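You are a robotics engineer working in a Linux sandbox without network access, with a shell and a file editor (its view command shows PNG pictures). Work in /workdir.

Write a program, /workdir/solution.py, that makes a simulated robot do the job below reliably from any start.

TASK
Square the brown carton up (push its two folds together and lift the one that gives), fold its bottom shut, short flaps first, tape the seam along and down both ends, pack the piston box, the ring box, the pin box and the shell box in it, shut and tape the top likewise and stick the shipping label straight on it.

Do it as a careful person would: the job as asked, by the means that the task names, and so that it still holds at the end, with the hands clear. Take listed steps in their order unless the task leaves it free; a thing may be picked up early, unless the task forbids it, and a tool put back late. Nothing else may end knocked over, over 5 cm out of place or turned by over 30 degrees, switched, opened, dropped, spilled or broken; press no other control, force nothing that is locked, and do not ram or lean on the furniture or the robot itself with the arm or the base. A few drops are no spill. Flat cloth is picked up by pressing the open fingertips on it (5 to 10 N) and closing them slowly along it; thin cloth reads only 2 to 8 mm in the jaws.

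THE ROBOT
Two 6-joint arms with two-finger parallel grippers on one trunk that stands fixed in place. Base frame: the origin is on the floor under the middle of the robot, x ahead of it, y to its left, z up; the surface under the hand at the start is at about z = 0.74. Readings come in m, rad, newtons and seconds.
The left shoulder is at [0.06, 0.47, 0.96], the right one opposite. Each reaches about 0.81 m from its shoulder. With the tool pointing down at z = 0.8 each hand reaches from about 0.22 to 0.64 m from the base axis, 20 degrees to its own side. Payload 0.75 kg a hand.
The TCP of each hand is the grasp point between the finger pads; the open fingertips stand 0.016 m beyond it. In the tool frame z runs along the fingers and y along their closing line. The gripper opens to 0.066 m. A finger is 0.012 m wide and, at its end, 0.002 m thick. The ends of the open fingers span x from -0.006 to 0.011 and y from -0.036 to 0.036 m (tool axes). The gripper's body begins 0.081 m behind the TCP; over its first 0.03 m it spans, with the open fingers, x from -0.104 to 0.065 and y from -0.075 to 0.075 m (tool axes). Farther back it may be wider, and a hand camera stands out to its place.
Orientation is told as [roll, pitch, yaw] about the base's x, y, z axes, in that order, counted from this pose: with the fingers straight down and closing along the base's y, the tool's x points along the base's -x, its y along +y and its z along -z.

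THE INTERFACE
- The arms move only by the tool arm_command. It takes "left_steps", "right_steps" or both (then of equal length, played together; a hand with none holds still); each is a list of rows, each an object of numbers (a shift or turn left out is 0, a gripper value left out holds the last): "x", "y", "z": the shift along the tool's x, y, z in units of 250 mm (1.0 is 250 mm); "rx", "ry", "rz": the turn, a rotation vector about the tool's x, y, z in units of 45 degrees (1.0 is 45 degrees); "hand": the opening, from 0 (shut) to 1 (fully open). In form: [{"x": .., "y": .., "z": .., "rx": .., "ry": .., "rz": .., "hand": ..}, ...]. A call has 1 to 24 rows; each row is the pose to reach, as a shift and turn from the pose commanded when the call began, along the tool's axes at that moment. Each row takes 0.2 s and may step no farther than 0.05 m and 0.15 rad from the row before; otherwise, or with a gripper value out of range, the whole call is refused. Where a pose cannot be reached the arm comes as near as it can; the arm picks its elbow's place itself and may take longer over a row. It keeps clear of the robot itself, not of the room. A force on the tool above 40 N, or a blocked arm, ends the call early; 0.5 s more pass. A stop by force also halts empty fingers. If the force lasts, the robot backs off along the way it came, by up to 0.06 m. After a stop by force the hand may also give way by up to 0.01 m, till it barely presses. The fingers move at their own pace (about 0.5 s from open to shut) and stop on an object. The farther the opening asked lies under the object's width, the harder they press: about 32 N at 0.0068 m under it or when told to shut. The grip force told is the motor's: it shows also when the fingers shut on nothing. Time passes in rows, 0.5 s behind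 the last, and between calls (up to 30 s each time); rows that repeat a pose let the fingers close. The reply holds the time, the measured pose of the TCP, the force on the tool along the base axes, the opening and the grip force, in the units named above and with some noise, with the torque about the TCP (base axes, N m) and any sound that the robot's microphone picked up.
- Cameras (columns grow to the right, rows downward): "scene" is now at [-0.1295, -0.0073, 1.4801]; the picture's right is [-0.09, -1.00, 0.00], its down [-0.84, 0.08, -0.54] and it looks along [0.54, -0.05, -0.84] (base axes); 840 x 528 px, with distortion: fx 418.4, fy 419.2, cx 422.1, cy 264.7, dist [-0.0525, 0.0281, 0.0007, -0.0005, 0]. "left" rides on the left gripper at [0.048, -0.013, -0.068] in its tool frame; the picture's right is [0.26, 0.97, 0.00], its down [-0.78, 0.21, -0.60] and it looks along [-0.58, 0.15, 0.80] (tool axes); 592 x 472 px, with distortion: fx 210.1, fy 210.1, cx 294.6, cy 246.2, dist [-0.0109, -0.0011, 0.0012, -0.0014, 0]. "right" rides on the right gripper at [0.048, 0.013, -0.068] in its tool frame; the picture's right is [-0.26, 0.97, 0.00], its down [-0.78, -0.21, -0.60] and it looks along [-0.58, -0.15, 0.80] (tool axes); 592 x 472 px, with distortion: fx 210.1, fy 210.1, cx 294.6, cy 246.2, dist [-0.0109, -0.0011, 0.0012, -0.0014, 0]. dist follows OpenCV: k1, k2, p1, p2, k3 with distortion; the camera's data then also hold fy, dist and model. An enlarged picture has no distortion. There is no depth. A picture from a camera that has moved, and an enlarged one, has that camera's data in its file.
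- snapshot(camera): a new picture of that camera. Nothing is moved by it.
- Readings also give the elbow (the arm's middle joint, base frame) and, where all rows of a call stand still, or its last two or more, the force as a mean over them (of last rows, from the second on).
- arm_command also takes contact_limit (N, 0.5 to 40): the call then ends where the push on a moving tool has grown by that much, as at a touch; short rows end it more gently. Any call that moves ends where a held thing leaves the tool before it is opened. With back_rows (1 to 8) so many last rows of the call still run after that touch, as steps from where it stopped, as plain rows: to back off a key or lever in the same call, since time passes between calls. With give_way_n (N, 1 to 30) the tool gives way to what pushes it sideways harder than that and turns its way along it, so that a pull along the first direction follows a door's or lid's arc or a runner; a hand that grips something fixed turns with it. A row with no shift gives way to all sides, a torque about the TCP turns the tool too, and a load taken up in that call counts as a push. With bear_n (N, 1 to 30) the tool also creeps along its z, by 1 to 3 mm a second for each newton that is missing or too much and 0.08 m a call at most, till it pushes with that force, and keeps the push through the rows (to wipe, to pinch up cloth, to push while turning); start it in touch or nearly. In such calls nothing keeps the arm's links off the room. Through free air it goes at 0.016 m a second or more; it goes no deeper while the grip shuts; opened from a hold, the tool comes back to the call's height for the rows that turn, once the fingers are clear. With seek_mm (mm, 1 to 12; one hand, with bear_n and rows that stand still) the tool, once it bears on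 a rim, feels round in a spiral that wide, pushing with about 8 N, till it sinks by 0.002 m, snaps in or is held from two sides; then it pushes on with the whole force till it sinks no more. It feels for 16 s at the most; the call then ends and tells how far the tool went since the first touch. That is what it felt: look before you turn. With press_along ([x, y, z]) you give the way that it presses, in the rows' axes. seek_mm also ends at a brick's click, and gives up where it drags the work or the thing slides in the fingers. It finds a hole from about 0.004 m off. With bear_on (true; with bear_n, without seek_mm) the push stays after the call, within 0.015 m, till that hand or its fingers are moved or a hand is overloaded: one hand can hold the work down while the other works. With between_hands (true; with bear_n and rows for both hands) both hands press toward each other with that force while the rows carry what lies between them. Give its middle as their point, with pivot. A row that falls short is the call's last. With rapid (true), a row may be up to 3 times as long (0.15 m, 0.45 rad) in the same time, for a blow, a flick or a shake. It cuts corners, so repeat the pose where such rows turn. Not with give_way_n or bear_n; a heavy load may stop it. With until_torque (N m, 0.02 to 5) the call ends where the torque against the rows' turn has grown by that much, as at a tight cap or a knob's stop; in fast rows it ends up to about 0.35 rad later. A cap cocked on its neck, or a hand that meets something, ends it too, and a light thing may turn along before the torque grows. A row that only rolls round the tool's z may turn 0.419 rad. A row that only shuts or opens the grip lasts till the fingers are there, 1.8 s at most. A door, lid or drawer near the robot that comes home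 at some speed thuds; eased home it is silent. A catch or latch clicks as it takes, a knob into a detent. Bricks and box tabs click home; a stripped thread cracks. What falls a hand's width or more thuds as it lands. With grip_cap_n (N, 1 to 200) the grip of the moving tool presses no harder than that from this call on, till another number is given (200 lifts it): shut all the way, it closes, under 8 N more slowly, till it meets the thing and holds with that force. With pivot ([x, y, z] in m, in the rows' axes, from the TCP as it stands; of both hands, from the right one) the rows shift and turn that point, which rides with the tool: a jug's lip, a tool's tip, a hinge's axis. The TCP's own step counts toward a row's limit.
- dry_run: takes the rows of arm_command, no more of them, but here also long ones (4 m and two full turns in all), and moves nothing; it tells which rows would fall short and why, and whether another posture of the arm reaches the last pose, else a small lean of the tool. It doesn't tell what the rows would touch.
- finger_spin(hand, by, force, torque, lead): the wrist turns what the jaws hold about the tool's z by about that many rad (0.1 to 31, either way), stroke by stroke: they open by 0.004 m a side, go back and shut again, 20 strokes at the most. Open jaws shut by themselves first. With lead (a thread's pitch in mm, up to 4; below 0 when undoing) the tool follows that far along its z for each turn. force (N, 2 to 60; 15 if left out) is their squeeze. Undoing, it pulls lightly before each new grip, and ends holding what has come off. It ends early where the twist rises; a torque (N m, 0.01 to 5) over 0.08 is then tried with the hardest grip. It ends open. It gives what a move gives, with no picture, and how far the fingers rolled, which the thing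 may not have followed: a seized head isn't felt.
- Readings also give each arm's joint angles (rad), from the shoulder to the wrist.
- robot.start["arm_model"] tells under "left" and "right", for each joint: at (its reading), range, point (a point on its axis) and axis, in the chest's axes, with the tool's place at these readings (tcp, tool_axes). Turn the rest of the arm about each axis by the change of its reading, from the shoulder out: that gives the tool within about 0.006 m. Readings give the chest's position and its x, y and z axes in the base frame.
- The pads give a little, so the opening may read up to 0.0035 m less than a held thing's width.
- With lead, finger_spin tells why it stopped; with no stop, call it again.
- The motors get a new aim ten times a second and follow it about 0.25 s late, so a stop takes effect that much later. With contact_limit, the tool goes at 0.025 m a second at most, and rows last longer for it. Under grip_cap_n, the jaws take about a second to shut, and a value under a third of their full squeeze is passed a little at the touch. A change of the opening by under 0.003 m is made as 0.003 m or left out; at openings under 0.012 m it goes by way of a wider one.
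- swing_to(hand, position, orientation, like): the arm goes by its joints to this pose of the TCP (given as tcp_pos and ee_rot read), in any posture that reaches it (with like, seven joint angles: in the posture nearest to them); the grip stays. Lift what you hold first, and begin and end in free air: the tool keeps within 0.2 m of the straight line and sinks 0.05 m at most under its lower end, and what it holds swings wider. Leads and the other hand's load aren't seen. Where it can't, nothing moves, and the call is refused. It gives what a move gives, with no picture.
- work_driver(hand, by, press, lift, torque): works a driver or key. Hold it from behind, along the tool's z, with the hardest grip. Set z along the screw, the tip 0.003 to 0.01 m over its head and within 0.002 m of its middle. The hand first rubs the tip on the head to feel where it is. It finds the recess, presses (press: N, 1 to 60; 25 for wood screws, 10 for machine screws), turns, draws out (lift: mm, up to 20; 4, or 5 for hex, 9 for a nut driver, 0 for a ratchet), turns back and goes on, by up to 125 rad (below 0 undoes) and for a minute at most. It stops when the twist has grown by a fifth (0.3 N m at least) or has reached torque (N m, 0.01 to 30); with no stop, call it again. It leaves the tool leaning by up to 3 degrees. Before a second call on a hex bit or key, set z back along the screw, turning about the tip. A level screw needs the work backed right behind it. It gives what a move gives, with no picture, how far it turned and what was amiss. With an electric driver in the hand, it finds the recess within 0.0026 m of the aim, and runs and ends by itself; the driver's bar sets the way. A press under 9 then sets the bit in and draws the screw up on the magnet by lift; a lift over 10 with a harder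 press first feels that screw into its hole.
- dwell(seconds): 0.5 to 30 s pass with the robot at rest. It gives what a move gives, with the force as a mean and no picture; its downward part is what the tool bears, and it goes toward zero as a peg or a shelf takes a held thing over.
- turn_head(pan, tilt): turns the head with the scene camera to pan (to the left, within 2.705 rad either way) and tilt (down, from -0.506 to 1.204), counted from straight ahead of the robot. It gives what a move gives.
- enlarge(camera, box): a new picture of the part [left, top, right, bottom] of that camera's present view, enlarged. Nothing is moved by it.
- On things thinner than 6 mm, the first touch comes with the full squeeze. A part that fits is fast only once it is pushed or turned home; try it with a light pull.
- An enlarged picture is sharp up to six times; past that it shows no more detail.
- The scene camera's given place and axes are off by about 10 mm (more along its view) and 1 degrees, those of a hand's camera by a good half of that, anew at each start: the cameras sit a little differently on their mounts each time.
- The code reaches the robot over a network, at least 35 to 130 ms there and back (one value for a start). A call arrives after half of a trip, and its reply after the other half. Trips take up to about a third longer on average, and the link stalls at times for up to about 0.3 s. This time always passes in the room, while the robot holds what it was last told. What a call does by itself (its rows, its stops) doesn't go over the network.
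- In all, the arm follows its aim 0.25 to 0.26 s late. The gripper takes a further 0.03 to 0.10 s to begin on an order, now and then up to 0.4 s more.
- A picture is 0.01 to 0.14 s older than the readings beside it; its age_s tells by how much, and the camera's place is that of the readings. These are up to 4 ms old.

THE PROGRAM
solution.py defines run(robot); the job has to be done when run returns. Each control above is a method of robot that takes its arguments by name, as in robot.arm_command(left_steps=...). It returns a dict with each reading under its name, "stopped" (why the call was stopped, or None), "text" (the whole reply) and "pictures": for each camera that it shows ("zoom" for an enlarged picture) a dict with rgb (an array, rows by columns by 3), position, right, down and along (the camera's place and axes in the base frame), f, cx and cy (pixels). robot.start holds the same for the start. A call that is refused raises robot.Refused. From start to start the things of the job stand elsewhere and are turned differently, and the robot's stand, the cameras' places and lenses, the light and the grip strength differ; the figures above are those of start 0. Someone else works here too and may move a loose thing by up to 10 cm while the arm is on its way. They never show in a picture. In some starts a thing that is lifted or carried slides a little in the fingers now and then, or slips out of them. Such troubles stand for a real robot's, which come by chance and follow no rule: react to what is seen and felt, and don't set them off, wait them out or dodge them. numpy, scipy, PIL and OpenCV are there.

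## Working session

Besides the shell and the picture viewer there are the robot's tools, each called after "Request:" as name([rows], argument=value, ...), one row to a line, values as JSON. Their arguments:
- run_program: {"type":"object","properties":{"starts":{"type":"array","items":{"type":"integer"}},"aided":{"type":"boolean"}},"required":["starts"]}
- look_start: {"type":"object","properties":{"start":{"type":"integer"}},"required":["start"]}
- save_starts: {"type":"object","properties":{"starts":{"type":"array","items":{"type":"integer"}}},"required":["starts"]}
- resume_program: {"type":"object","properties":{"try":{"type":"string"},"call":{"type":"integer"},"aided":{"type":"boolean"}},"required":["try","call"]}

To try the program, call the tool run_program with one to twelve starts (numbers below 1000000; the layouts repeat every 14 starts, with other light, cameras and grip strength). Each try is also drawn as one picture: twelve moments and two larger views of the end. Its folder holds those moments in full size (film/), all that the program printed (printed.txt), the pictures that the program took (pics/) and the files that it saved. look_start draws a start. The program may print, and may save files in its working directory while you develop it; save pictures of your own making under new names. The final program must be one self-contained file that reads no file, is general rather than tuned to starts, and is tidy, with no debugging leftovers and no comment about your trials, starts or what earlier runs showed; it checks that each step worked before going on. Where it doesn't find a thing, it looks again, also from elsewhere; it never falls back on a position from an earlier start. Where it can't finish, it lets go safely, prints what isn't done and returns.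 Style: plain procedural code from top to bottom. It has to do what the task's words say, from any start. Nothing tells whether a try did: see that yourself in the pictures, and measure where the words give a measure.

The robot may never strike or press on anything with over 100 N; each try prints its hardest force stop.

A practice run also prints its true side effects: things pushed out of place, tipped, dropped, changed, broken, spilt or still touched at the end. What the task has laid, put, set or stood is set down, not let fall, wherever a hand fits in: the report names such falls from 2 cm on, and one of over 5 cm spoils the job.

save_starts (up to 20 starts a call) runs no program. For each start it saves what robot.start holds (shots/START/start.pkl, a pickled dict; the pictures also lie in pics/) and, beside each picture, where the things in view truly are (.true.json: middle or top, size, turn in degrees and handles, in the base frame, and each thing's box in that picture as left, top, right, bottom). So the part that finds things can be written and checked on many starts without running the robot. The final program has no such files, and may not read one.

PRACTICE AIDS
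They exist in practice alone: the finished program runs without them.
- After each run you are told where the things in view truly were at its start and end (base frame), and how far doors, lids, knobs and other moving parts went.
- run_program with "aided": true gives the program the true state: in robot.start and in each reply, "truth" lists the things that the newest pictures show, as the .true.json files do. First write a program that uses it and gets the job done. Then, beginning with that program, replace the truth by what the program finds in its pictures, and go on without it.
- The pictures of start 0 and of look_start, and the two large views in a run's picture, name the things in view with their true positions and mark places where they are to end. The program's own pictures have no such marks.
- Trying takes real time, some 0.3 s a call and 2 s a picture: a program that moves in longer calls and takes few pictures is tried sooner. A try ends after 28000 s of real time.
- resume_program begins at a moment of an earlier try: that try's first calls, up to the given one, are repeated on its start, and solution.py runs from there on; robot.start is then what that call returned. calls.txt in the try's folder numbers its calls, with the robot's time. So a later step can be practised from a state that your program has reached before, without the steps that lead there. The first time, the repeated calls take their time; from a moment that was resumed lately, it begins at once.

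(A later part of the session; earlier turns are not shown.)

```bash
cd /workdir && cat src/e_tape.py src/f_pack.py src/h_run.py
```

```text
# ---------------------------------------------------------------- shutting and taping

GUN_MASS, GUN_CENTRE, GUN_NOSE, DROOP = 0.48, vec(0.11, 0.01, 0), pose((0.245, -0.0335, -GUN_HEIGHT)), 45


def hold_seam(C, H, before, y, force):
    """Lift the left fingers, take them across the carton from one place to another, and keep them pressing there."""
    T = presser(C, y, H, S['skew'])
    advance({'left': [presser(C, before, H + 0.014, S['skew']), raised(T, 0.014), raised(T, 0.004),
                      pushing('left', T, vec(0, 0, -force))]}, 0.05)
    if measured('left')[2, 3] - T[2, 3] > 0.009:
        raise Trouble('the long flaps do not lie flat')


def fold_long_flaps(C, H):
    """Fold both long flaps down and leave the left fingers pressing on the seam."""
    start = min(*S['long flaps'], 0) - 15
    S['skew'] = choose(SKEWS, lambda skew: seam_margin(C, H, start, skew, obstacles()))
    paths = {'left': long_flap_path('left', C, H, start, S['skew'], 0),
             'right': best_path('right', [long_flap_path('right', C, H, start, skew, roll)
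                                          for skew in SKEWS for roll in ROLLS], 0)}
    goto({'left': paths['left'] + [presser(C, y, H, S['skew']) for y in (-0.016, 0.05)], 'right': paths['right']},
         dict.fromkeys(HANDS, 0))
    check_standing()
    advance({hand: paths[hand][1:5] for hand in HANDS}, 0.07)
    advance({hand: [pushing(hand, T, (4 + a / 12) * C[:3, :3] @ (0, SIDE[hand] * cos(a), -sin(a)))
                    for a, T in zip(FOLDING, paths[hand][5:])] for hand in HANDS}, 0.05)
    if measured('right')[2, 3] - paths['right'][-1][2, 3] > 0.008:
        raise Trouble('the long flaps are jammed')
    S['flaps'] = SHUT
    hold_seam(C, H, 0.033, -0.016, 12)
    advance({'right': [raised(paths['right'][-1], 0.01), shifted(paths['right'][-1], C[:3, :3] @ (0, -0.04, 0.08))]}, 0.1)
    park('right')
    see_standing()
    if min(S['long flaps']) < 75:
        raise Trouble('a long flap sprang open')


def lifting_arc(G, hold):
    """The hand's way from the lying gun until that stands on its nose and lies in the jaws as the hold has it."""
    droop = np.degrees(np.arctan2(hold[0, 2], -hold[2, 2]))
    return [G @ GUN_NOSE @ pose(R=rot('y', a)) @ inv(GUN_NOSE) @ pose(hold[:3, 3], rot('y', droop - a) @ hold[:3, :3])
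            for a in np.linspace(0, droop, 6)]


def lifting_path(G, hold):
    arc = lifting_arc(G, hold)
    return [raised(arc[0], 0.12)] + arc + [raised(arc[-1], 0.12)]


def within_wrist(G, hold, room):
    """The lying gun's pose, turned about the grip by as little as leaves the wrist this much room to lift it."""
    turned = [G @ pose(hold[:3, 3], rot('z', angle)) @ pose(-hold[:3, 3]) for angle in sorted(range(-12, 13), key=abs)]
    return choose(turned, lambda G: min(best_posture('right', lifting_path(G, hold))[1] / room,
                                        min(gap_between(solid, S['things']['feeder']) for solid in gun_solids(G)) / 0.01))


def gun_in_hand():
    return measured('right') @ inv(S['gun hold'])


def bear_gun(hold):
    S['gun hold'] = hold
    S['load']['right'] = (GUN_MASS, apply(inv(hold), GUN_CENTRE))


def check_gun():
    if not 0.012 < opening_of('right') < 0.027:
        lose('right', 'tape gun')


def carry_gun(q, solids):
    """Swing the held gun to a posture, by the way that keeps it farthest from the solids."""
    now = S['q']['right']
    points = apply(inv(S['gun hold']), np.vstack([corners(solid) for solid in gun_solids(np.eye(4))]))

    def room(postures):
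        line = np.vstack([np.linspace(a, b, 12) for a, b in zip([now] + postures, postures)])
        swept = np.vstack([apply(forward('right', between), points) for between in line])
        return min([swept[:, 2].min() - TABLE] + [distance_to(swept, solid) for solid in solids]) / 0.04

    ways = [[q]] + [[np.r_[parking(a)[:5], b[5]], q] for a in (now, q) for b in (q, now)]
    ways += [[parking(now), parking(q), q]]
    stopped = swing({'right': choose(ways, room)}, 0.16)
    check_gun()
    if stopped:
        raise Trouble('the tape gun met something on its way')


def take_gun(G):
    """Grip the handle lightly, raise it until the gun stands on its nose, then grip hard and lift."""
    hold = gun_hold(DROOP)
    goto({'right': lifting_path(within_wrist(G, hold, 0.02), hold)}, {'right': OPEN})
    G = fit_gun(look('right'), G, LYING_SPREAD, 0.01)
    if G is None:
        raise Trouble('the tape gun is no longer where it was')
    if 'tape gun' not in S['dropped']:
        S['gun home'] = G
    above, *arc, lifted = lifting_path(within_wrist(G, hold, 0.02), hold)
    goto({'right': [above, *arc, lifted]})
    advance({'right': [raised(arc[0], 0.05), arc[0]]}, 0.07)
    squeeze({'right': 0}, grip_cap_n=10)
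    if not 0.012 < opening_of('right') < 0.027:
        squeeze({'right': OPEN}, grip_cap_n=200)
        raise Trouble('the grip missed the tape gun')
    S['load']['right'] = (0.3, np.zeros(3))
    move({'right': arc[1:]}, 0.07)
    squeeze({'right': 0}, grip_cap_n=200)
    bear_gun(hold)
    S['held'] = ('right', put_gun_back)
    move({'right': lifted}, 0.1)
    check_gun()


def measure_gun():
    """See how the gun lies in the jaws."""
    view, hold = look_closely(look(), apply(gun_in_hand(), (0.09, 0, 0)), 0.19), S['gun hold']
    for turn in (0, -10, 10, -20, 20):
        guess = measured('right') @ inv(pose(hold[:3, 3], rot('y', turn) @ hold[:3, :3]))
        G = fit_gun(view, guess, (0.008, 0.003, 0.008, 0.04, 0.2, 0.04), 0.025)
        if G is not None:
            return bear_gun(inv(G) @ measured('right'))
    raise Trouble('the tape gun does not lie right in the hand')


def rolling(C, x, z, pitch, normal, force):
    """The aim at which the roller presses on the carton, given that the gun yields a little in the jaws."""
    hold, G = S['gun hold'], rolling_gun(C, x, z, pitch, normal)
    push = -force * C[:3, :3] @ (cos(normal), 0, sin(normal))
    grasp, roller, centre = apply(G, [hold[:3, 3], ROLLER, GUN_CENTRE])
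    torque = G[:3, 2] @ (np.cross(roller - grasp, -push) + np.cross(centre - grasp, (0, 0, -9.81 * GUN_MASS)))
    yielded = rot('z', -9 * np.sign(torque) * max(0, abs(torque) - 0.45))
    return pressing('right', G @ pose(hold[:3, 3], yielded @ hold[:3, :3]), push, roller)


def roll(C, leg, speed=0.04):
    """Lead the roller along one leg of its course. Returns what was heard."""
    S['heard'] = ''
    stopped = move({'right': [rolling(C, *step) for step in leg]}, speed, turn=0.3)
    check_gun()
    if stopped:
        raise Trouble('the tape gun was stopped: %s' % stopped)
    return S['heard']


def hovering(C, H):
    return rolling_gun(C, 0.19, H + 0.03, 250, 0) @ S['gun hold']


def lay_tape(C, H):
    """Roll the tape up the far end, along the seam and down the near end, and cut it."""
    up, along, down, off = tape_course(H)
    solids = obstacles('gun') + [standing_solid(C, H)]
    course = [hovering(C, H)] + [rolling_gun(C, *step[:4]) @ S['gun hold'] for step in up + along + down + off]
    carry_gun(best_posture('right', course)[0], solids)
    measure_gun()
    roll(C, [(END + 0.032, *up[0][1:])], 0.08)
    roll(C, up)
    hold_seam(C, H, -0.016, 0.05, 20)
    roll(C, along)
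    roll(C, down)
    roll(C, off)
    roll(C, [(0, H + 0.1, 275, 90, 0), (0.17, H + 0.1, 260, 90, 0)], 0.1)
    advance({'left': presser(C, 0.07, H + 0.06, S['skew'])}, 0.1)
    park('left')


def put_gun_back():
    """Stand the gun on its nose where it lay, lower the handle and let go."""
    G = within_wrist(S['gun home'], S['gun hold'], 0.09)
    path = lifting_path(G, S['gun hold'])[::-1]
    carry_gun(best_posture('right', path)[0], obstacles('gun') + [standing_solid(S['carton'], ON_FLAPS)])
    measure_gun()
    arc = lifting_arc(G, S['gun hold'])[::-1]
    move({'right': [raised(arc[0], 0.03), arc[0]]}, 0.07)
    S['load']['right'] = (0.3, np.zeros(3))
    squeeze({'right': 0}, grip_cap_n=10)
    move({'right': arc[1:]}, 0.06)
    S['load']['right'], S['held'] = NO_LOAD, None
    squeeze({'right': 0.05}, grip_cap_n=200)
    advance({'right': raised(arc[-1], 0.12)}, 0.1)
    park('right')


def tidy_gun():
    """Make sure that the gun lies where it belongs."""
    for _ in range(3):
        G, home = see_gun(), S['gun home']
        if np.linalg.norm(apply(G, GUN_CENTRE) - apply(home, GUN_CENTRE)) < 0.033 and G[:3, 0] @ home[:3, 0] > cos(22):
            S['dropped'].discard('tape gun')
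            return
        S['dropped'].add('tape gun')
        take_gun(G)
        put_gun_back()
    raise Trouble('the tape gun does not come to lie at its place')


def taped_share(view, C, spots, half):
    """The share of these spots of the carton at which the picture shows tape rather than bare card."""
    patches = [drawn(view, [block(C @ pose(point), -half, half)]) for point in spots]
    return np.mean([(patch & view['orange']).sum() > (patch & view['brown'] & ~view['orange']).sum() for patch in patches])


def seam_share(C, H):
    seam = [(x, 0, H + CARD) for x in np.linspace(-0.09, 0.09, 10)]
    return taped_share(look_closely(look(), apply(C, seam[4]), 0.13), C, seam, vec(0.008, 0.014, 0))


def well_taped():
    """Look at the seam from above and at each end with the hand on its side."""
    C, H = see_standing(), S['rim']
    if seam_share(C, H) < 1:
        return False
    paths = {hand: best_path(hand, [[raised(T, 0.08), T] for T in (
        end_hold(hand, raised(C, H), tilt, 0.065, roll) for tilt in (55, 70) for roll in ROLLS)]) for hand in HANDS}
    goto(paths, dict.fromkeys(HANDS, OPEN))
    advance({hand: paths[hand][1] for hand in HANDS}, 0.12)
    ends = [taped_share(look(hand), C, [(SIDE[hand] * END, 0, H - z) for z in (0.012, 0.025, 0.038)], vec(0, 0.014, 0.005))
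            for hand in HANDS]
    advance({hand: paths[hand][0] for hand in HANDS}, 0.12)
    park()
    return min(ends) == 1


def shut_and_tape():
    """Fold the short flaps, then the long ones, and tape the seam."""
    if S['flaps'] != SHUT:
        fold_short_flaps()
    elif well_taped():
        return
    G = see_gun()
    see_label()
    if taping_margin(S['taping']) < 0.3:
        S['taping'] = taping_place()
    fold_long_flaps(slide(S['taping']), S['rim'])
    take_gun(G)
    check_standing()
    lay_tape(S['carton'], S['rim'])
    put_gun_back()
    if not well_taped():
        raise Trouble('the tape does not run all along the seam and down both ends')


# ---------------------------------------------------------------- turning over and packing

# Each box's place on the carton's floor, the side that the hand's back is turned to, its tilt and its lean.
SLOTS = {'piston box': (0.0, -0.041, -1, -3, 0), 'ring box': (0.038, 0.037, 1, -7, -10),
         'pin box': (-0.03, 0.007, 1, 0, 5), 'shell box': (-0.025, 0.048, 1, -11, 2)}


def bottom_is_up():
    return seam_share(see_standing(), ON_FLAPS) > 0.5


def turn_over():
    """Roll the carton over between the hands, so that it stands on its taped bottom."""
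    if bottom_is_up():
        S.update(rim=ON_FLAPS, flaps=SHUT)
        C = slide(S['packing'])
        options = [{hand: carry_path(hand, turning_over(C, S['packing'], way), roll) for hand, roll in zip(HANDS, rolls)}
                   for way in (1, -1) for rolls in itertools.product(ROLLS, ROLLS)]
        paths = choose(options, lambda paths: min(margin(hand, paths[hand], OPEN, obstacles()) for hand in HANDS))
        goto(paths, dict.fromkeys(HANDS, 0.06))
        check_standing()
        S.update(rim=ON_BOTTOM, flaps=UPRIGHT)
        carry(paths, 5)
        if bottom_is_up():
            raise Trouble('the carton did not turn over')


def spread_long_flaps():
    """Bend the long flaps outward to make room for the hand."""
    C = see_standing()
    if moved(C, S['packing'], 0.025, 8):
        C = slide(S['packing'])
    options = [{hand: spreading_path(hand, C, ON_BOTTOM, side * SIDE[hand], roll) for hand, roll in zip(HANDS, rolls)}
               for side in (1, -1) for rolls in itertools.product(ROLLS, ROLLS)]
    paths = choose(options, lambda paths: min(margin(hand, paths[hand], 0, obstacles()) for hand in HANDS))
    goto(paths, dict.fromkeys(HANDS, 0))
    check_standing()
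    advance({hand: paths[hand][1] for hand in HANDS}, 0.06)
    advance({hand: paths[hand][2:] for hand in HANDS}, 0.06)
    call('dwell', seconds=3)
    advance({hand: [paths[hand][-3], raised(paths[hand][-4], 0.08)] for hand in HANDS}, 0.08)
    park()
    S['flaps'] = SPREAD
    see_standing()
    if max(S['long flaps']) > -40:
        raise Trouble('a long flap did not stay open')


def slot_path(name, C, half):
    """The left hand's way down to the box's place, with the fingers along the carton."""
    x, y, side, tilt, lean = SLOTS[name]
    height = 2 * CARD + 0.003 + half[2] + max(half[:2]) * abs(sin(lean))
    T = C @ pose((x, y, height), rot('y', lean) @ rot('z', 90 * side)) @ box_hold(half, tilt, 0)
    inner = shifted(T, C[:3, :3] @ (-0.3 * x, -0.2 * y, 0))
    return [aloft('left', inner), raised(inner, 0.12), raised(inner, 0.085), T]


def packing_hold(name, solids):
    """A hold across the box's longest side that suits its place in the carton, or None."""
    B, half = S['things'][name][0]
    holds = [(hold, width) for hold, width in box_holds(half, [SLOTS[name][3]]) if width > 2 * max(half[:2]) - 0.001]
    scores = [margin('left', from_above('left', B @ hold), OPEN, solids) for hold, _ in holds]
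    return holds[np.argmax(scores)] if max(scores) > 0.3 else None


def shows_inside(view, name, C):
    """Whether the picture shows the box's colour within the carton."""
    floor, mouth = (drawn(view, [block(raised(C, z), (-0.095, -0.068, 0), (0.095, 0.068, 0.001))]) for z in (0.03, ON_BOTTOM))
    return (view[BOXES[name][0]] & floor & mouth).sum() > 30


def lies_inside(name, C):
    """Look into the carton from above with the left hand."""
    path = slot_path('pin box', C, vec(*BOXES['pin box'][1]) / 2)[:2]
    goto({'left': path}, {'left': OPEN})
    advance({'left': path[1]}, 0.1)
    inside = shows_inside(look('left'), name, C)
    advance({'left': path[0]}, 0.15)
    park()
    return inside


def pack_box(name):
    C = see_standing()
    if name in S['dropped'] and lies_inside(name, C):
        del S['things'][name]
        return
    if moved(C, S['packing'], 0.03, 10):
        C = slide(S['packing'])
    carton = (raised(C, ON_FLAPS / 2), vec(END, WIDTH / 2 + FLAP, ON_FLAPS / 2))
    see_box(name)
    if packing_hold(name, obstacles(name) + [carton]) is None:
        shift_box(name, [(carton[0], carton[1] + 0.05)], [carton])
    hold = packing_hold(name, obstacles(name) + [carton])
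    if hold is None:
        raise Trouble('the left hand cannot take the %s' % name)
    path = slot_path(name, C, S['things'][name][0][1])
    pick_box('left', name, *hold)
    check_standing()
    put_box('left', name, path, hold[1])
    if not shows_inside(look('left'), name, C):
        lose('left', name)
    advance({'left': path[0]}, 0.15)
    park()
    del S['things'][name]


# ---------------------------------------------------------------- the job

STEPS = [('find the carton', calibrate), ('make room', clear_bench), ('square the carton up', square_up),
         ('stand it on its top', stand_up), ('shut and tape the bottom', shut_and_tape),
         ('put the tape gun down', tidy_gun), ('turn the carton over', turn_over), ('open its top', spread_long_flaps),
         *[('pack the ' + name, pack_box, name) for name in BOXES],
         ('shut and tape the top', shut_and_tape), ('put the tape gun back', tidy_gun),
         ('stick the label on', lay_label), ('check the label', check_label)]


def let_go():
    """Put back what the hands hold; what cannot be put back is lowered until it rests."""
    try:
        persist(withdraw)
    except Trouble:
        pass
    hand = S['held'][0] if S['held'] else 'right'
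    if S['held'] or S['label hold'] is not None:
        T = measured(hand)
        move({hand: raised(T, TABLE + 0.02 - T[2, 3])}, 0.025, contact_limit=12)
        squeeze({hand: OPEN})
        S['held'] = None
        withdraw()


def run(robot):
    steps = list(STEPS)
    wake(robot)
    try:
        while steps:
            persist(*steps[0][1:])
            steps.pop(0)
        print('The carton is packed, taped and labelled.')
    except Trouble:
        print('Not done: %s.' % ', '.join(step[0] for step in steps))
        try:
            let_go()
        except Trouble as trouble:
            print('Letting go: %s' % trouble)
```

```bash
cd /workdir && sed -n 1,330p src/b_vision.py
```

```text
# ---------------------------------------------------------------- seeing

def tints(rgb, camera):
    """Red and blue against green, and brightness, as logarithms counted from the colour of the green mat."""
    c = np.log(cv2.GaussianBlur(rgb.astype(np.float32), (0, 0), 0.6) + 8)
    t = np.dstack([c[..., 0] - c[..., 1], c[..., 2] - c[..., 1], c[..., 1]])
    mat = (np.abs(t[..., 0] + 0.17) < 0.09) & (np.abs(t[..., 1] + 0.1) < 0.12) & (t[..., 2] > 4.2)
    if mat.mean() > 0.03:
        S['mat tint'][camera] = np.median(t[mat], axis=0)
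    return (t - S['mat tint'].get(camera, (-0.17, -0.1, 4.9))).transpose(2, 0, 1)


def digest(picture, camera):
    """A picture's lens, its camera's true pose and its masks of colours."""
    left, _, right = np.linalg.svd(np.c_[picture['right'], picture['down'], picture['along']])
    given = pose(picture['position'], left @ right)
    arm = measured(camera) @ inv(forward(camera, read_joints(camera))) if camera in HANDS else np.eye(4)
    red, blue, light = tints(picture['rgb'], camera)
    pale = (np.abs(red - 0.17) < 0.12) & (np.abs(blue - 0.09) < 0.14) & (light > -0.2)
    return dict(
        camera=camera, pose=arm @ given @ S['mount'][camera], dist=np.array(picture.get('dist', np.zeros(5)), float),
        K=np.array([[picture['f'], 0, picture['cx']], [0, picture.get('fy', picture['f']), picture['cy']], [0, 0, 1.0]]),
        light=light, foreign=np.maximum(np.hypot(red, blue) / 0.44, np.maximum(-light / 1.1, light / 0.9)),
        mat=(np.abs(red) < 0.08) & (np.abs(blue) < 0.08) & (light > -0.55) & (light < 0.45),
        brown=(red > 0.27) & (red < 0.5) & (blue < np.where(light < -0.8, -0.03, -0.1)) & (blue > -0.42) & (light > -1.9),
        orange=(red > 0.44) & (red < 0.85) & (blue < -0.42) & (light > -1.0),
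        yellow=(red > 0.1) & (red < 0.44) & (blue < -0.48) & (light > -0.4),
        warm=red - blue > np.where(light > 0.15, 0.24, 0.45), pink=(red > 0.55) & (blue > -0.4), red=(red > 0.8) & (blue > -0.4),
        blue=(blue > 0.35) & (red < 0.05), green=(red < -0.16) & (blue < 0.05),
        pale=pale, white=pale & (light > 0.3), dark=light < -0.55)


def look(camera='scene'):
    return digest(call('snapshot', camera=camera)['pictures'][camera], camera)


def look_closely(view, point, radius):
    """An enlarged picture, from the view's camera, of what lies within the radius of a point."""
    centre = pixels(view, [point])[0]
    half = vec(1.3, 1) * max(radius * view['K'][0, 0] / np.linalg.norm(point - view['pose'][:3, 3]), 40)
    box = np.clip([centre - half, centre + half], 0, np.subtract(view['mat'].shape[::-1], 1)).astype(int)
    if (box[1] - box[0]).min() < 20:
        return view
    return digest(call('enlarge', camera=view['camera'], box=box.ravel().tolist())['pictures']['zoom'], view['camera'])


def search(name, finder, *args):
    """Look for a thing with the head, then with the head turned, then from above with each idle hand."""
    found = finder(look(), *args)
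    for pan in (0.35, -0.35):
        if found is None:
            call('turn_head', pan=pan, tilt=0.9)
            found = finder(look(), *args)
            call('turn_head', pan=0.0, tilt=0.8)
    for hand in HANDS:
        if found is None and parked(hand):
            goto({hand: [pose((0.5, -0.2 * SIDE[hand], 1.08), rot('y', -25) @ DOWN @ rot('z', 180))]})
            found = finder(look(hand), *args)
            park(hand)
    if found is None:
        raise Trouble('the %s is not in sight' % name)
    return found


def pixels(view, points):
    local = apply(inv(view['pose']), points)
    local[:, 2] = np.maximum(local[:, 2], 0.3 * np.linalg.norm(local[:, :2], axis=1) + 1e-6)
    return cv2.projectPoints(local, np.zeros(3), np.zeros(3), view['K'], view['dist'])[0][:, 0]


def rays(view, uv):
    """Unit directions, in the camera's axes, through these pixels."""
    if not len(uv):
        return np.zeros((0, 3))
    flat = cv2.undistortPoints(np.array(uv, float).reshape(-1, 1, 2), view['K'], view['dist'])[:, 0]
    return np.c_[flat, np.ones(len(flat))] / np.sqrt(1 + (flat ** 2).sum(1))[:, None]


def on_level(view, uv, height):
    """Where these pixels lie if they show something at this height over the table."""
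    way, eye = rays(view, uv) @ view['pose'][:3, :3].T, view['pose'][:3, 3]
    return eye + way * ((TABLE + height - eye[2]) / np.minimum(way[:, 2], -0.01))[:, None]


def grown(mask, n):
    return cv2.dilate(mask.astype(np.uint8), np.ones((2 * n + 1, 2 * n + 1), np.uint8)) > 0


def shrunk(mask, n):
    return ~grown(~mask, n)


def coords(mask):
    return np.argwhere(mask)[:, ::-1]


def blobs(mask, least=20):
    """The connected parts of a mask, largest first."""
    _, labels, stats, _ = cv2.connectedComponentsWithStats(mask.astype(np.uint8))
    areas = stats[1:, cv2.CC_STAT_AREA]
    return [labels == i + 1 for i in np.argsort(-areas)[:12] if areas[i] >= least]


def outline(view, mask, count=250):
    """Rays to the border between the mat and the thing that the mask shows."""
    n = 3 if view['K'][0, 0] < 500 else 5
    wanted = grown(shrunk(view['mat'], 1), n + 1) & grown(mask, n)
    level, points = view['foreign'] - 0.5, []
    for a, b, way in ((level[:, :-1], level[:, 1:], (1, 0)), (level[:-1], level[1:], (0, 1))):
        i, j = np.nonzero((a * b < 0) & wanted[:a.shape[0], :a.shape[1]])
        points.append(np.c_[j, i] + np.outer(a[i, j] / (a[i, j] - b[i, j]), way))
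    points = np.vstack(points)
    return rays(view, points[::len(points) // count + 1])


def skyline(view, mask, count=60):
    """Rays to the border between the thing that the mask shows and something white behind it."""
    points = coords(grown(mask, 1) & ~mask & grown(shrunk(view['white'] & ~grown(mask, 2), 1), 4))
    return rays(view, points[::max(6, len(points) // count + 1)])


def rim(view, mask, near, count=250):
    """Rays to a mask's border within an area, except where the black fingers or the picture's edge cut it off."""
    hidden = grown(shrunk(view['dark'] & ~mask, 2), 5)
    hidden[:3], hidden[-3:], hidden[:, :3], hidden[:, -3:] = True, True, True, True
    points = coords(mask & ~shrunk(mask, 1) & near & ~hidden)
    return rays(view, points[::len(points) // count + 1])


def plugged(mask):
    """The mask without its holes."""
    borders = cv2.findContours(mask.astype(np.uint8), cv2.RETR_EXTERNAL, cv2.CHAIN_APPROX_SIMPLE)[0]
    return cv2.drawContours(np.zeros(mask.shape, np.uint8), borders, -1, 1, -1) > 0


def filled(mask):
    hull = cv2.convexHull(coords(mask).astype(np.int32))
    return cv2.fillConvexPoly(np.zeros(mask.shape, np.uint8), hull, 1) > 0


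def area_of(view, mask, place):
    return mask.sum() * (np.linalg.norm(place - view['pose'][:3, 3]) / view['K'][0, 0]) ** 2


def block(T, low, high):
    return apply(T, list(itertools.product(*zip(low, high))))


def disc(T, centre, radius, width):
    return apply(T, [(centre[0] + radius * cos(a), centre[1] + radius * sin(a), z)
                     for a in range(0, 360, 15) for z in (-width / 2, width / 2)])


def drawn(view, parts):
    """The mask that these convex parts would fill in a picture."""
    mask = np.zeros(view['mat'].shape, np.uint8)
    for part in parts:
        cv2.fillConvexPoly(mask, cv2.convexHull(np.clip(pixels(view, part), -5000, 5000).round().astype(np.int32)), 1)
    return mask > 0


def agreement(view, mask, parts):
    """How well the parts cover the mask and nothing of the mat or of white things beside it, from 0 to 1."""
    model = drawn(view, parts)
    hit = (model & mask).sum()
    return hit / max(1, hit + (mask & ~model).sum() + (model & (view['mat'] | view['white'] & ~mask)).sum())


def nearest_edges(directions, parts):
    """For each ray, the two corners of the nearest edge in the outline of convex parts given in the camera's axes."""
    facing = axes(np.vstack(parts).mean(0), x=(1, 0, 0))
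    least, pairs, first = np.full(len(directions), np.inf), np.zeros((len(directions), 2), int), 0
    for part in parts:
        flat = part @ facing
        a = cv2.convexHull((flat[:, :2] / flat[:, 2:]).astype(np.float32), returnPoints=False)[:, 0]
        b = np.roll(a, -1)
        normals = np.cross(part[b], part[a])
        outside = directions @ (normals / (np.linalg.norm(normals, axis=1)[:, None] + 1e-12)).T
        better = outside.max(1) < least
        least[better] = outside.max(1)[better]
        pairs[better] = first + np.c_[a, b][outside.argmax(1)[better]]
        first += len(part)
    return pairs


def fit(outlines, model, start, spread, reach=0.03):
    """Fit a model's numbers to outlines. model(numbers) gives convex parts and a camera pose for each outline.

    Returns the numbers and the share of the outlines' points that lie on the model's outline."""
    start, spread = np.array(start, float), np.array(spread, float)

    def misses(x, pairs):
        parts, cameras = model(start + x * spread)
        corners, found = np.vstack(parts), []
        for directions, T, pair in zip(outlines, cameras, pairs):
            local = apply(inv(T), corners)
            normals = np.cross(local[pair[:, 1]], local[pair[:, 0]])
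            found.append((normals * directions).sum(1) / (np.linalg.norm(normals, axis=1) + 1e-12)
                         * np.linalg.norm(local.mean(0)))
        return np.concatenate(found)

    x = np.zeros(len(start))
    for scale in np.geomspace(reach, 0.001, 4 + int(2.5 * np.log(reach / 0.001))):
        parts, cameras = model(start + x * spread)
        pairs = [nearest_edges(directions, [apply(inv(T), part) for part in parts])
                 for directions, T in zip(outlines, cameras)]
        miss = misses(x, pairs)
        weight = 1 / (1 + (miss / scale / 2) ** 2) / max(0.003, scale)
        slope = np.array([(misses(x + d, pairs) - miss) * weight / 1e-3 for d in 1e-3 * np.eye(len(x))]).T
        x -= np.linalg.solve(slope.T @ slope + np.eye(len(x)), slope.T @ (miss * weight) + x)
    return start + x * spread, np.mean(np.abs(misses(x, pairs)) < 0.0025)


def best_fit(view, mask, model, starts, spread, reach=0.02):
    """Fit parts to one picture from several starts. Returns the best numbers and their quality from 0 to 1."""
    directions = np.vstack([outline(view, mask), skyline(view, mask)])
    if len(directions) < 25:
        return None, 0.0
    best = (None, 0.0)
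    for start in starts:
        numbers, share = fit([directions], lambda x: (model(x), [view['pose']]), start, spread, reach)
        quality = share * agreement(view, mask, model(numbers))
        if quality > best[1]:
            best = (numbers, quality)
        if quality > 0.8:
            break
    return best


def centred(view, mask, model, start, height):
    """The start numbers, shifted in x and y so that the model's silhouette has the mask's middle."""
    start = np.array(start, float)
    middle = on_level(view, [coords(mask).mean(0)], height)[0]
    start[:2] += (middle - np.vstack(model(start)).mean(0))[:2]
    own = coords(drawn(view, model(start)))
    if len(own):
        start[:2] += (middle - on_level(view, [own.mean(0)], height)[0])[:2]
    return start


def on_mat(point):
    """How far inside the border of the bench's mat a point lies."""
    return cv2.pointPolygonTest(S['mat'], (float(point[0]), float(point[1])), True)


# ---------------------------------------------------------------- the things

LENGTH, WIDTH, CARD, FLAP = 0.21, 0.15, 0.0037, 0.0762
LONG_WALL, SHORT_WALL = 0.101, 0.094
ON_FLAPS, ON_BOTTOM = LONG_WALL + FLAP, LONG_WALL + CARD
BOXES = {'piston box': ('blue', (0.054, 0.054, 0.052)), 'ring box': ('red', (0.056, 0.056, 0.020)),
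         'pin box': ('green', (0.056, 0.028, 0.024)), 'shell box': ('yellow', (0.050, 0.040, 0.028))}
BOX_LABEL = (0.72, 0.88)
ROLLER = vec(0.235, -0.0335, 0)
ROLL, ROLL_RADIUS, GUN_HEIGHT = vec(0.125, 0.0245, 0), 0.055, 0.029
LYING_SPREAD = (0.03, 0.03, 0.0005, 0.002, 0.002, 0.2)
LABEL_SIZE, BITE, FEEDER_HEIGHT = (0.114, 0.076), 0.015, 0.075
FROM_JAWS, FROM_FEEDER = (0.75, 0.27, 0.1), (0.0, 0.6, 0.4)


def carton_parts(T, shear=90, upper=(0, 0, 0, 0), lower=(0, 0, 0, 0)):
    """Walls and flaps of the carton. T is the middle of the tube, z along it; the flaps' angles count inward."""
    side = WIDTH * vec(cos(shear), sin(shear), 0)
    hinges = [vec(x * LENGTH / 2, 0, 0) + y * side / 2 for x, y in ((-1, -1), (1, -1), (1, 1), (-1, 1))]
    parts = []
    for k in range(4):
        length, half = ((LENGTH, LONG_WALL / 2), (WIDTH, SHORT_WALL / 2))[k % 2]
        wall = T @ pose(hinges[k], axes((0, 0, 1), x=hinges[(k + 1) % 4] - hinges[k]))
        parts.append(block(wall, (-0.001, -CARD, -half), (length + 0.001, 0, half)))
        for way, angle in ((1, upper[k]), (-1, lower[k])):
            hinge = wall @ pose((0, 0, way * half), rot('x', -way * angle))
            parts.append(block(hinge, (0.0027, -CARD, 0), (length - 0.0027, 0, way * FLAP)))
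    return parts


def lying(x, y, yaw, shear):
    """The middle of the tube when it lies on the long wall whose middle is at x, y."""
    return spot(x, y, yaw, CARD) @ pose(R=rot('x', 90)) @ pose(WIDTH / 2 * vec(cos(shear), sin(shear), 0))


def flat_parts(x):
    return carton_parts(lying(*x[:3], 2), 2)


def carton_mask(view):
    """The largest patch of card over the mat, with the tape on it, or None."""
    brown, either = shrunk(view['brown'], 1), shrunk(view['brown'] | view['orange'], 1)
    for patch in blobs(grown(either, 4), 1500):
        cards = blobs(patch & brown, patch.sum() // 40)
        if cards:
            mask = plugged(filled(np.any(cards, axis=0)) & either) & ~view['mat']
            middle = on_level(view, [coords(mask).mean(0)], 0.05)[0]
            if on_mat(middle) > 0 and area_of(view, mask, middle) > 0.012:
                return mask
    return None


def carton_view(view):
    """An enlarged picture of the carton and its mask in that, or None."""
    mask = carton_mask(view)
    if mask is not None:
        view = look_closely(view, on_level(view, [coords(mask).mean(0)], 0.05)[0], 0.24)
        mask = carton_mask(view)
    return view, mask


def find_flat(view):
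    """Where the flat carton lies: x, y and yaw of its lowest wall. The slits show which way round it is."""
    view, mask = carton_view(view)
    if mask is None:
        return None
    corners = cv2.boxPoints(cv2.minAreaRect(on_level(view, coords(mask)[::7], 0.01)[:, :2].astype(np.float32)))
    yaw = heading(max(corners[1] - corners[0], corners[2] - corners[1], key=np.linalg.norm))
    best = (0.0, None)
    for turn in (yaw, yaw + 180):
        x, quality = best_fit(view, mask, flat_parts, [centred(view, mask, flat_parts, (0, 0, wrap(turn)), 0.01)],
                              (0.05, 0.05, 10))
        if quality > 0.6:
            slits = drawn(view, [block(spot(*x), (0.042, s * 0.06, 0.012), (0.048, s * 0.12, 0.012)) for s in (-1, 1)])
            score = quality + (slits & view['dark']).sum() / max(1, slits.sum())
            if score > best[0]:
                best = (score, x)
    return best[1]


def find_lying(view):
    """Where the opened tube lies: x, y and yaw of its lowest wall, and the angle of its corners."""
    view, mask = carton_view(view)
```

```bash
cd /workdir && sed -n 331,600p src/b_vision.py
```

```text
    if mask is None:
        return None

    def model(x):
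        return carton_parts(lying(*x), x[3])

    starts = [centred(view, mask, model, (0, 0, yaw, shear), 0.05) for yaw in (-90, -60, -120) for shear in (85, 45)]
    x, quality = best_fit(view, mask, model, starts, (0.05, 0.05, 15, 25), 0.04)
    return x if quality > 0.6 else None


def find_standing(view, H, C, guesses):
    """The standing carton's frame, the angles of its upper flaps and that of its corners, from guesses at them."""
    view, mask = carton_view(view)
    if mask is None:
        return None

    def model(x):
        return carton_parts(spot(*x[:3], H - LONG_WALL / 2), x[3], x[4:], [0 if H == ON_FLAPS else 90] * 4)

    starts = [np.r_[C[:2, 3], heading(C[:3, 0]), 90, flaps] for flaps in guesses]
    starts = starts[:1] + [centred(view, mask, model, start + turn * np.eye(8)[2], H / 2)
                           for turn in (0, 30, -30, 60, -60, 90) for start in starts]
    x, quality = best_fit(view, mask, model, starts, (0.05, 0.05, 15, 10, 12, 8, 12, 8), 0.03)
    return (spot(*x[:3]), x[4:], x[3]) if quality > 0.55 else None


def box_patches(view, name):
    """Patches of this box's colour with the white labels on them, and their places."""
    colour, size = BOXES[name]
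    pixel = (view['pose'][2, 3] - TABLE) / view['K'][0, 0]
    join = int(0.004 / pixel) + 1
    labels = cv2.connectedComponents(view['white'].astype(np.uint8))[1]
    found = []
    for patch in blobs(grown(view[colour], join)):
        white = np.isin(labels, labels[patch & view['white']])
        place = on_level(view, [coords(patch).mean(0)], size[2] / 2)[0]
        merged = area_of(view, white, place) > 0.005
        if white.any():
            mask = filled(patch & view[colour] | white & ~merged) & ~view['mat']
            place = on_level(view, [coords(mask).mean(0)], size[2] / 2)[0] if mask.any() else place
            if on_mat(place) > -0.03 and 0.0005 < area_of(view, mask, place) < 0.012:
                found.append((merged, mask, place))
    return [item[1:] for item in sorted(found, key=lambda item: item[0])]


def fit_box(view, name, around, radius):
    """The box near this place as a solid, whichever face it lies on, or None."""
    size = np.array(BOXES[name][1])
    for mask, place in box_patches(view, name):
        if np.linalg.norm((place - around)[:2]) < radius:
            best = (0.35, None)
            for half in (size / 2, size[[0, 2, 1]] / 2, size[[1, 2, 0]] / 2):
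                x, quality = best_fit(view, mask, lambda x: [block(spot(*x, half[2]), -half, half)],
                                      [(*place[:2], yaw) for yaw in range(0, 180, 30)], (0.03, 0.03, 60), 0.008)
                if quality > best[0] + (0.1 if best[1] else 0):
                    best = (quality, (spot(*x, half[2]), half))
                if best[0] > 0.7:
                    break
            if best[1]:
                return best[1]
    return None


def box_from_above(view, name, B, half):
    """The pose of a box that is about at B, from the label on its top; None if that isn't there."""
    face = drawn(view, [block(B, half * (-1, -1, 1), half)])
    coloured = view[BOXES[name][0]] & grown(drawn(view, [block(B, -half, half)]), 25)
    if not (face & view['pale']).any() or not coloured.any():
        return None
    bright = view['pale'] & (view['light'] > np.percentile(view['light'][face & view['pale']], 80) - 0.45)
    for area in (grown(face, 25), filled(coloured)):
        for patch in sorted(blobs(grown(bright & area, 2)), key=lambda patch: (patch & face).sum())[-1:]:
            points = on_level(view, coords(patch & bright & area), 2 * half[2])
            centre, size, angle = cv2.minAreaRect(points[:, :2].astype(np.float32))
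            turn = wrap(angle - heading(B[:3, 0]), 180)
            share = np.sort((size if abs(turn) < 45 else size[::-1]) / (2 * half[:2]))
            if np.abs(share - BOX_LABEL).max() < 0.09:
                return pose((*centre, B[2, 3]), rot('z', wrap(turn, 90)) @ B[:3, :3])
    return None


def find_box(view, name):
    for _, place in box_patches(view, name):
        solid = fit_box(look_closely(view, place, 0.07), name, place, 0.04)
        if solid:
            return solid
    return None


def gun_parts(G):
    """The handle, the roll, the roller and the tape between the two."""
    strip = apply(G, [(x, y, z) for x, y in ((0.166, 0.061), (0.244, -0.0255), (0.243, -0.0265)) for z in (-0.024, 0.024)])
    return [block(G, (-0.06, -0.01, -0.015), (0.06, 0.01, 0.015)), disc(G, ROLL, ROLL_RADIUS, 0.048),
            disc(G, ROLLER, 0.012, 0.048), strip]


def gun_solids(G):
    return [(G, vec(0.06, 0.01, 0.015)), (G @ pose(ROLL), vec(0.055, 0.055, 0.026)),
            (G @ pose((0.21, -0.02, 0)), vec(0.04, 0.03, 0.026))]


def fit_gun(view, G, spread, reach=0.02):
    """The gun's pose from its outline in a picture, starting at G; None if they don't agree."""
    size = reach * view['K'][0, 0] / np.linalg.norm(apply(G, ROLL) - view['pose'][:3, 3])
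    solid = shrunk(grown(shrunk(view['warm'], 1), 3), 2)
    directions = rim(view, solid, grown(drawn(view, gun_parts(G)), int(size)))
    if len(directions) < 40:
        return None
    x, share = fit([directions], lambda x: (gun_parts(G @ nudge(x)), [view['pose']]), np.zeros(6), spread, reach)
    return G @ nudge(x) if share > 0.55 else None


def handles(view):
    """Poses at which a lying gun would have a long red patch for its handle, each with the red seen at its hub."""
    for patch in blobs(shrunk(view['red'], 1), 40):
        centre, size, angle = cv2.minAreaRect(on_level(view, coords(patch), GUN_HEIGHT)[:, :2].astype(np.float32))
        if 0.085 < max(size) < 0.17 and min(size) < 0.055 and on_mat(centre) > -0.06:
            for turn in (0, 180):
                G = spot(*centre, angle + 90 * (size[0] < size[1]) + turn, GUN_HEIGHT)
                hub = drawn(view, [disc(raised(G, 0.024), ROLL, 0.04, 0.001)])
                yield G, (hub & view['pink']).sum() / max(1, hub.sum())


def find_gun(view):
    """The pose of the tape gun that lies on the bench: first from its handle, then from its outline."""
    for G, hub in sorted(handles(view), key=lambda option: -option[1]):
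        if hub > 0.1:
            G = fit_gun(look_closely(view, apply(G, (0.09, 0, 0)), 0.19), G, LYING_SPREAD, 0.02)
            if G is not None:
                return G
    return None


def white_sheets(view):
    """White patches with their print filled in and without thin glints that touch them."""
    solid, n = plugged(view['white']), int(view['K'][0, 0] / 400) + 1
    return blobs(grown(shrunk(solid, n), n + 1) & solid, 150)


def label_places(view):
    """Poses of white sheets of about the label's size at the feeder's height, with x toward the robot; the best first."""
    found = []
    for patch in white_sheets(view):
        centre, size, angle = cv2.minAreaRect(on_level(view, coords(patch), FEEDER_HEIGHT)[:, :2].astype(np.float32))
        misfit = np.abs(np.subtract(sorted(size)[::-1], LABEL_SIZE)).max()
        if on_mat(centre) > 0.02 and misfit < 0.03:
            found.append((misfit, *centre, wrap(angle + 90 * (size[0] < size[1]), 180) + 180))
    return [spot(*item[1:], FEEDER_HEIGHT) for item in sorted(found)]


def label_thirds(L, droop, bends):
    """The frames at which the thirds of a label begin that hangs in a curve from its -x end, and that of its free end."""
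    frames = [L @ pose((BITE - LABEL_SIZE[0] / 2, 0, 0), rot('y', bends[0] * droop)) @ pose((-BITE, 0, 0))]
    for bend in (*bends[1:], 0):
        frames.append(frames[-1] @ pose((LABEL_SIZE[0] / 3, 0, 0), rot('y', bend * droop)))
    return frames


def fit_label(view, L, droop, bends=FROM_JAWS):
    """The pose of the label and how far it droops, from its outline and guesses at both; None if it isn't there."""
    def parts(x):
        return [block(T, (0, -LABEL_SIZE[1] / 2, 0), (LABEL_SIZE[0] / 3, LABEL_SIZE[1] / 2, 0.0002))
                for T in label_thirds(L @ nudge(x), x[6], bends)[:3]]

    start = vec(0, 0, 0, 0, 0, 0, droop)
    near = grown(drawn(view, parts(start)), 5)
    sheets = [sheet for sheet in white_sheets(view) if (sheet & near).sum() > 0.3 * near.sum()]
    if not sheets:
        return None
    x, share = fit([rim(view, sheets[0], sheets[0])], lambda x: (parts(x), [view['pose']]), start,
                   (0.01, 0.01, 0.0005, 0.01, 0.001, 0.2, 6), 0.015)
    return (L @ nudge(x), x[6]) if share > 0.7 else None


def find_label(view):
    """The pose of a level label that has its free end where the one on the feeder has it."""
    for L in label_places(view):
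        closer = look_closely(view, L[:3, 3], 0.1)
        seen = fit_label(dict(closer, dark=np.zeros_like(closer['dark'])), L, 0, FROM_FEEDER)
        if seen is not None:
            end = label_thirds(*seen, FROM_FEEDER)[-1]
            return pose(end[:3, 3], rot('z', heading(-end[:3, 0]))) @ pose((LABEL_SIZE[0] / 2, 0, 0))
    return None


def feeder_solids(L):
    return [(L @ pose((0.026, 0, -FEEDER_HEIGHT / 2)), vec(0.06, 0.06, FEEDER_HEIGHT / 2)), (L, vec(0.057, 0.038, 0.002))]


# ---------------------------------------------------------------- calibration

def viewpoints(hand, target, count):
    """Postures, as unlike as can be, from which the hand's camera looks at the target, in a short order."""
    options = []
    for bearing, tilt, roll, distance, wrist in itertools.product(
            range(0, 360, 45), (10, 30, 50), range(0, 360, 45), (0.19, 0.25), (1, -1)):
        R = rot('z', heading(target - shoulder(hand)) + bearing) @ rot('y', -tilt) @ DOWN @ rot('z', roll)
        T = pose(target - R[:, 2] * distance, R)
        q = solve(hand, T, wrist)
        if q is not None and np.abs(JOINT_RANGE - q[:, None]).min() > 0.2 and abs(q[4]) > 0.3 and T[2, 3] > 0.89 \
                and np.all(q > JOINT_RANGE[:, 0]) and np.all(q < JOINT_RANGE[:, 1]) and clearance([T], OPEN) > 0.04:
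            options.append(q)
    if len(options) < count:
        raise Trouble('the carton lies too far from the %s arm' % hand)
    weighted, picked = np.array(options) * (3, 2, 2, 1, 1.5, 0.5), [0]
    while len(picked) < count:
        picked.append(np.linalg.norm(weighted[:, None] - weighted[picked], axis=2).min(1).argmax())
    order = [S['q'][hand]]
    while picked:
        nearest = min(picked, key=lambda i: np.abs(options[i] - order[-1]).max())
        picked.remove(nearest)
        order.append(options[nearest])
    return order[1:]


def find_mat():
    view = look()
    points = on_level(view, coords(blobs(shrunk(view['mat'], 1))[0]), 0)
    S['mat'] = cv2.convexHull(points[:, :2].astype(np.float32))


def calibrate():
    """Find the joints' offsets and the cameras' true mounts from many views of the flat carton."""
    before = search('carton', find_flat)
    target = apply(spot(*before), (WIDTH / 2, 0, 0))
    shots = []
    for hand in HANDS:
        for q in viewpoints(hand, target, 8):
            swing({hand: route(hand, q)}, grips={hand: OPEN})
            call('dwell', seconds=0.5)
            view = look(hand)
            shots.append((hand, joints(hand), inv(measured(hand)) @ view['pose'],
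                          outline(view, grown(shrunk(view['brown'], 2), 2))))
        park(hand)
    if np.abs((search('carton', find_flat) - before) / (0.003, 0.003, 0.7)).max() > 1:
        raise Trouble('the carton was moved')
    view, mask = carton_view(look())

    def model(x):
        arms = dict(zip(HANDS, x[9:].reshape(2, 12)))
        return flat_parts(x), [view['pose'] @ nudge(x[3:9])] + [
            forward(hand, q + arms[hand][:6]) @ mount @ nudge(arms[hand][6:]) for hand, q, mount, _ in shots]

    spread = [0.05, 0.05, 10] + [0.012] * 3 + [0.017] * 3 + 2 * ([0.025] * 5 + [0.05] + [0.005] * 3 + [0.01] * 3)
    x, share = fit([outline(view, mask)] + [shot[3] for shot in shots], model,
                   np.r_[before, np.zeros(30)], spread, 0.05)
    if share < 0.7:
        raise Trouble('the views of the carton do not agree')
    S['mount']['scene'] = S['mount']['scene'] @ nudge(x[3:9])
    for hand, arm in zip(HANDS, x[9:].reshape(2, 12)):
        S['offset'][hand] = S['offset'][hand] + arm[:6]
        S['mount'][hand] = S['mount'][hand] @ nudge(arm[6:])
        S['q'][hand] = S['q'][hand] + arm[:6]
        S['aim'][hand] = forward(hand, S['q'][hand])
    find_mat()


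def wake(robot):
    S.update(robot=robot, now=robot.start, heard='', sent={}, aim={}, q={}, load=dict.fromkeys(HANDS, NO_LOAD),
             way=dict.fromkeys(HANDS, np.zeros(6)), offset=dict.fromkeys(HANDS, np.zeros(6)),
             mount=dict.fromkeys(HANDS + ('scene',), np.eye(4)), things={}, held=None, dropped=set())
    S.update({'label hold': None, 'mat tint': {}})
    halted()
    call('turn_head', pan=0.0, tilt=0.8)
    for hand in HANDS:
        anchor(hand)
    park()
    find_mat()
```

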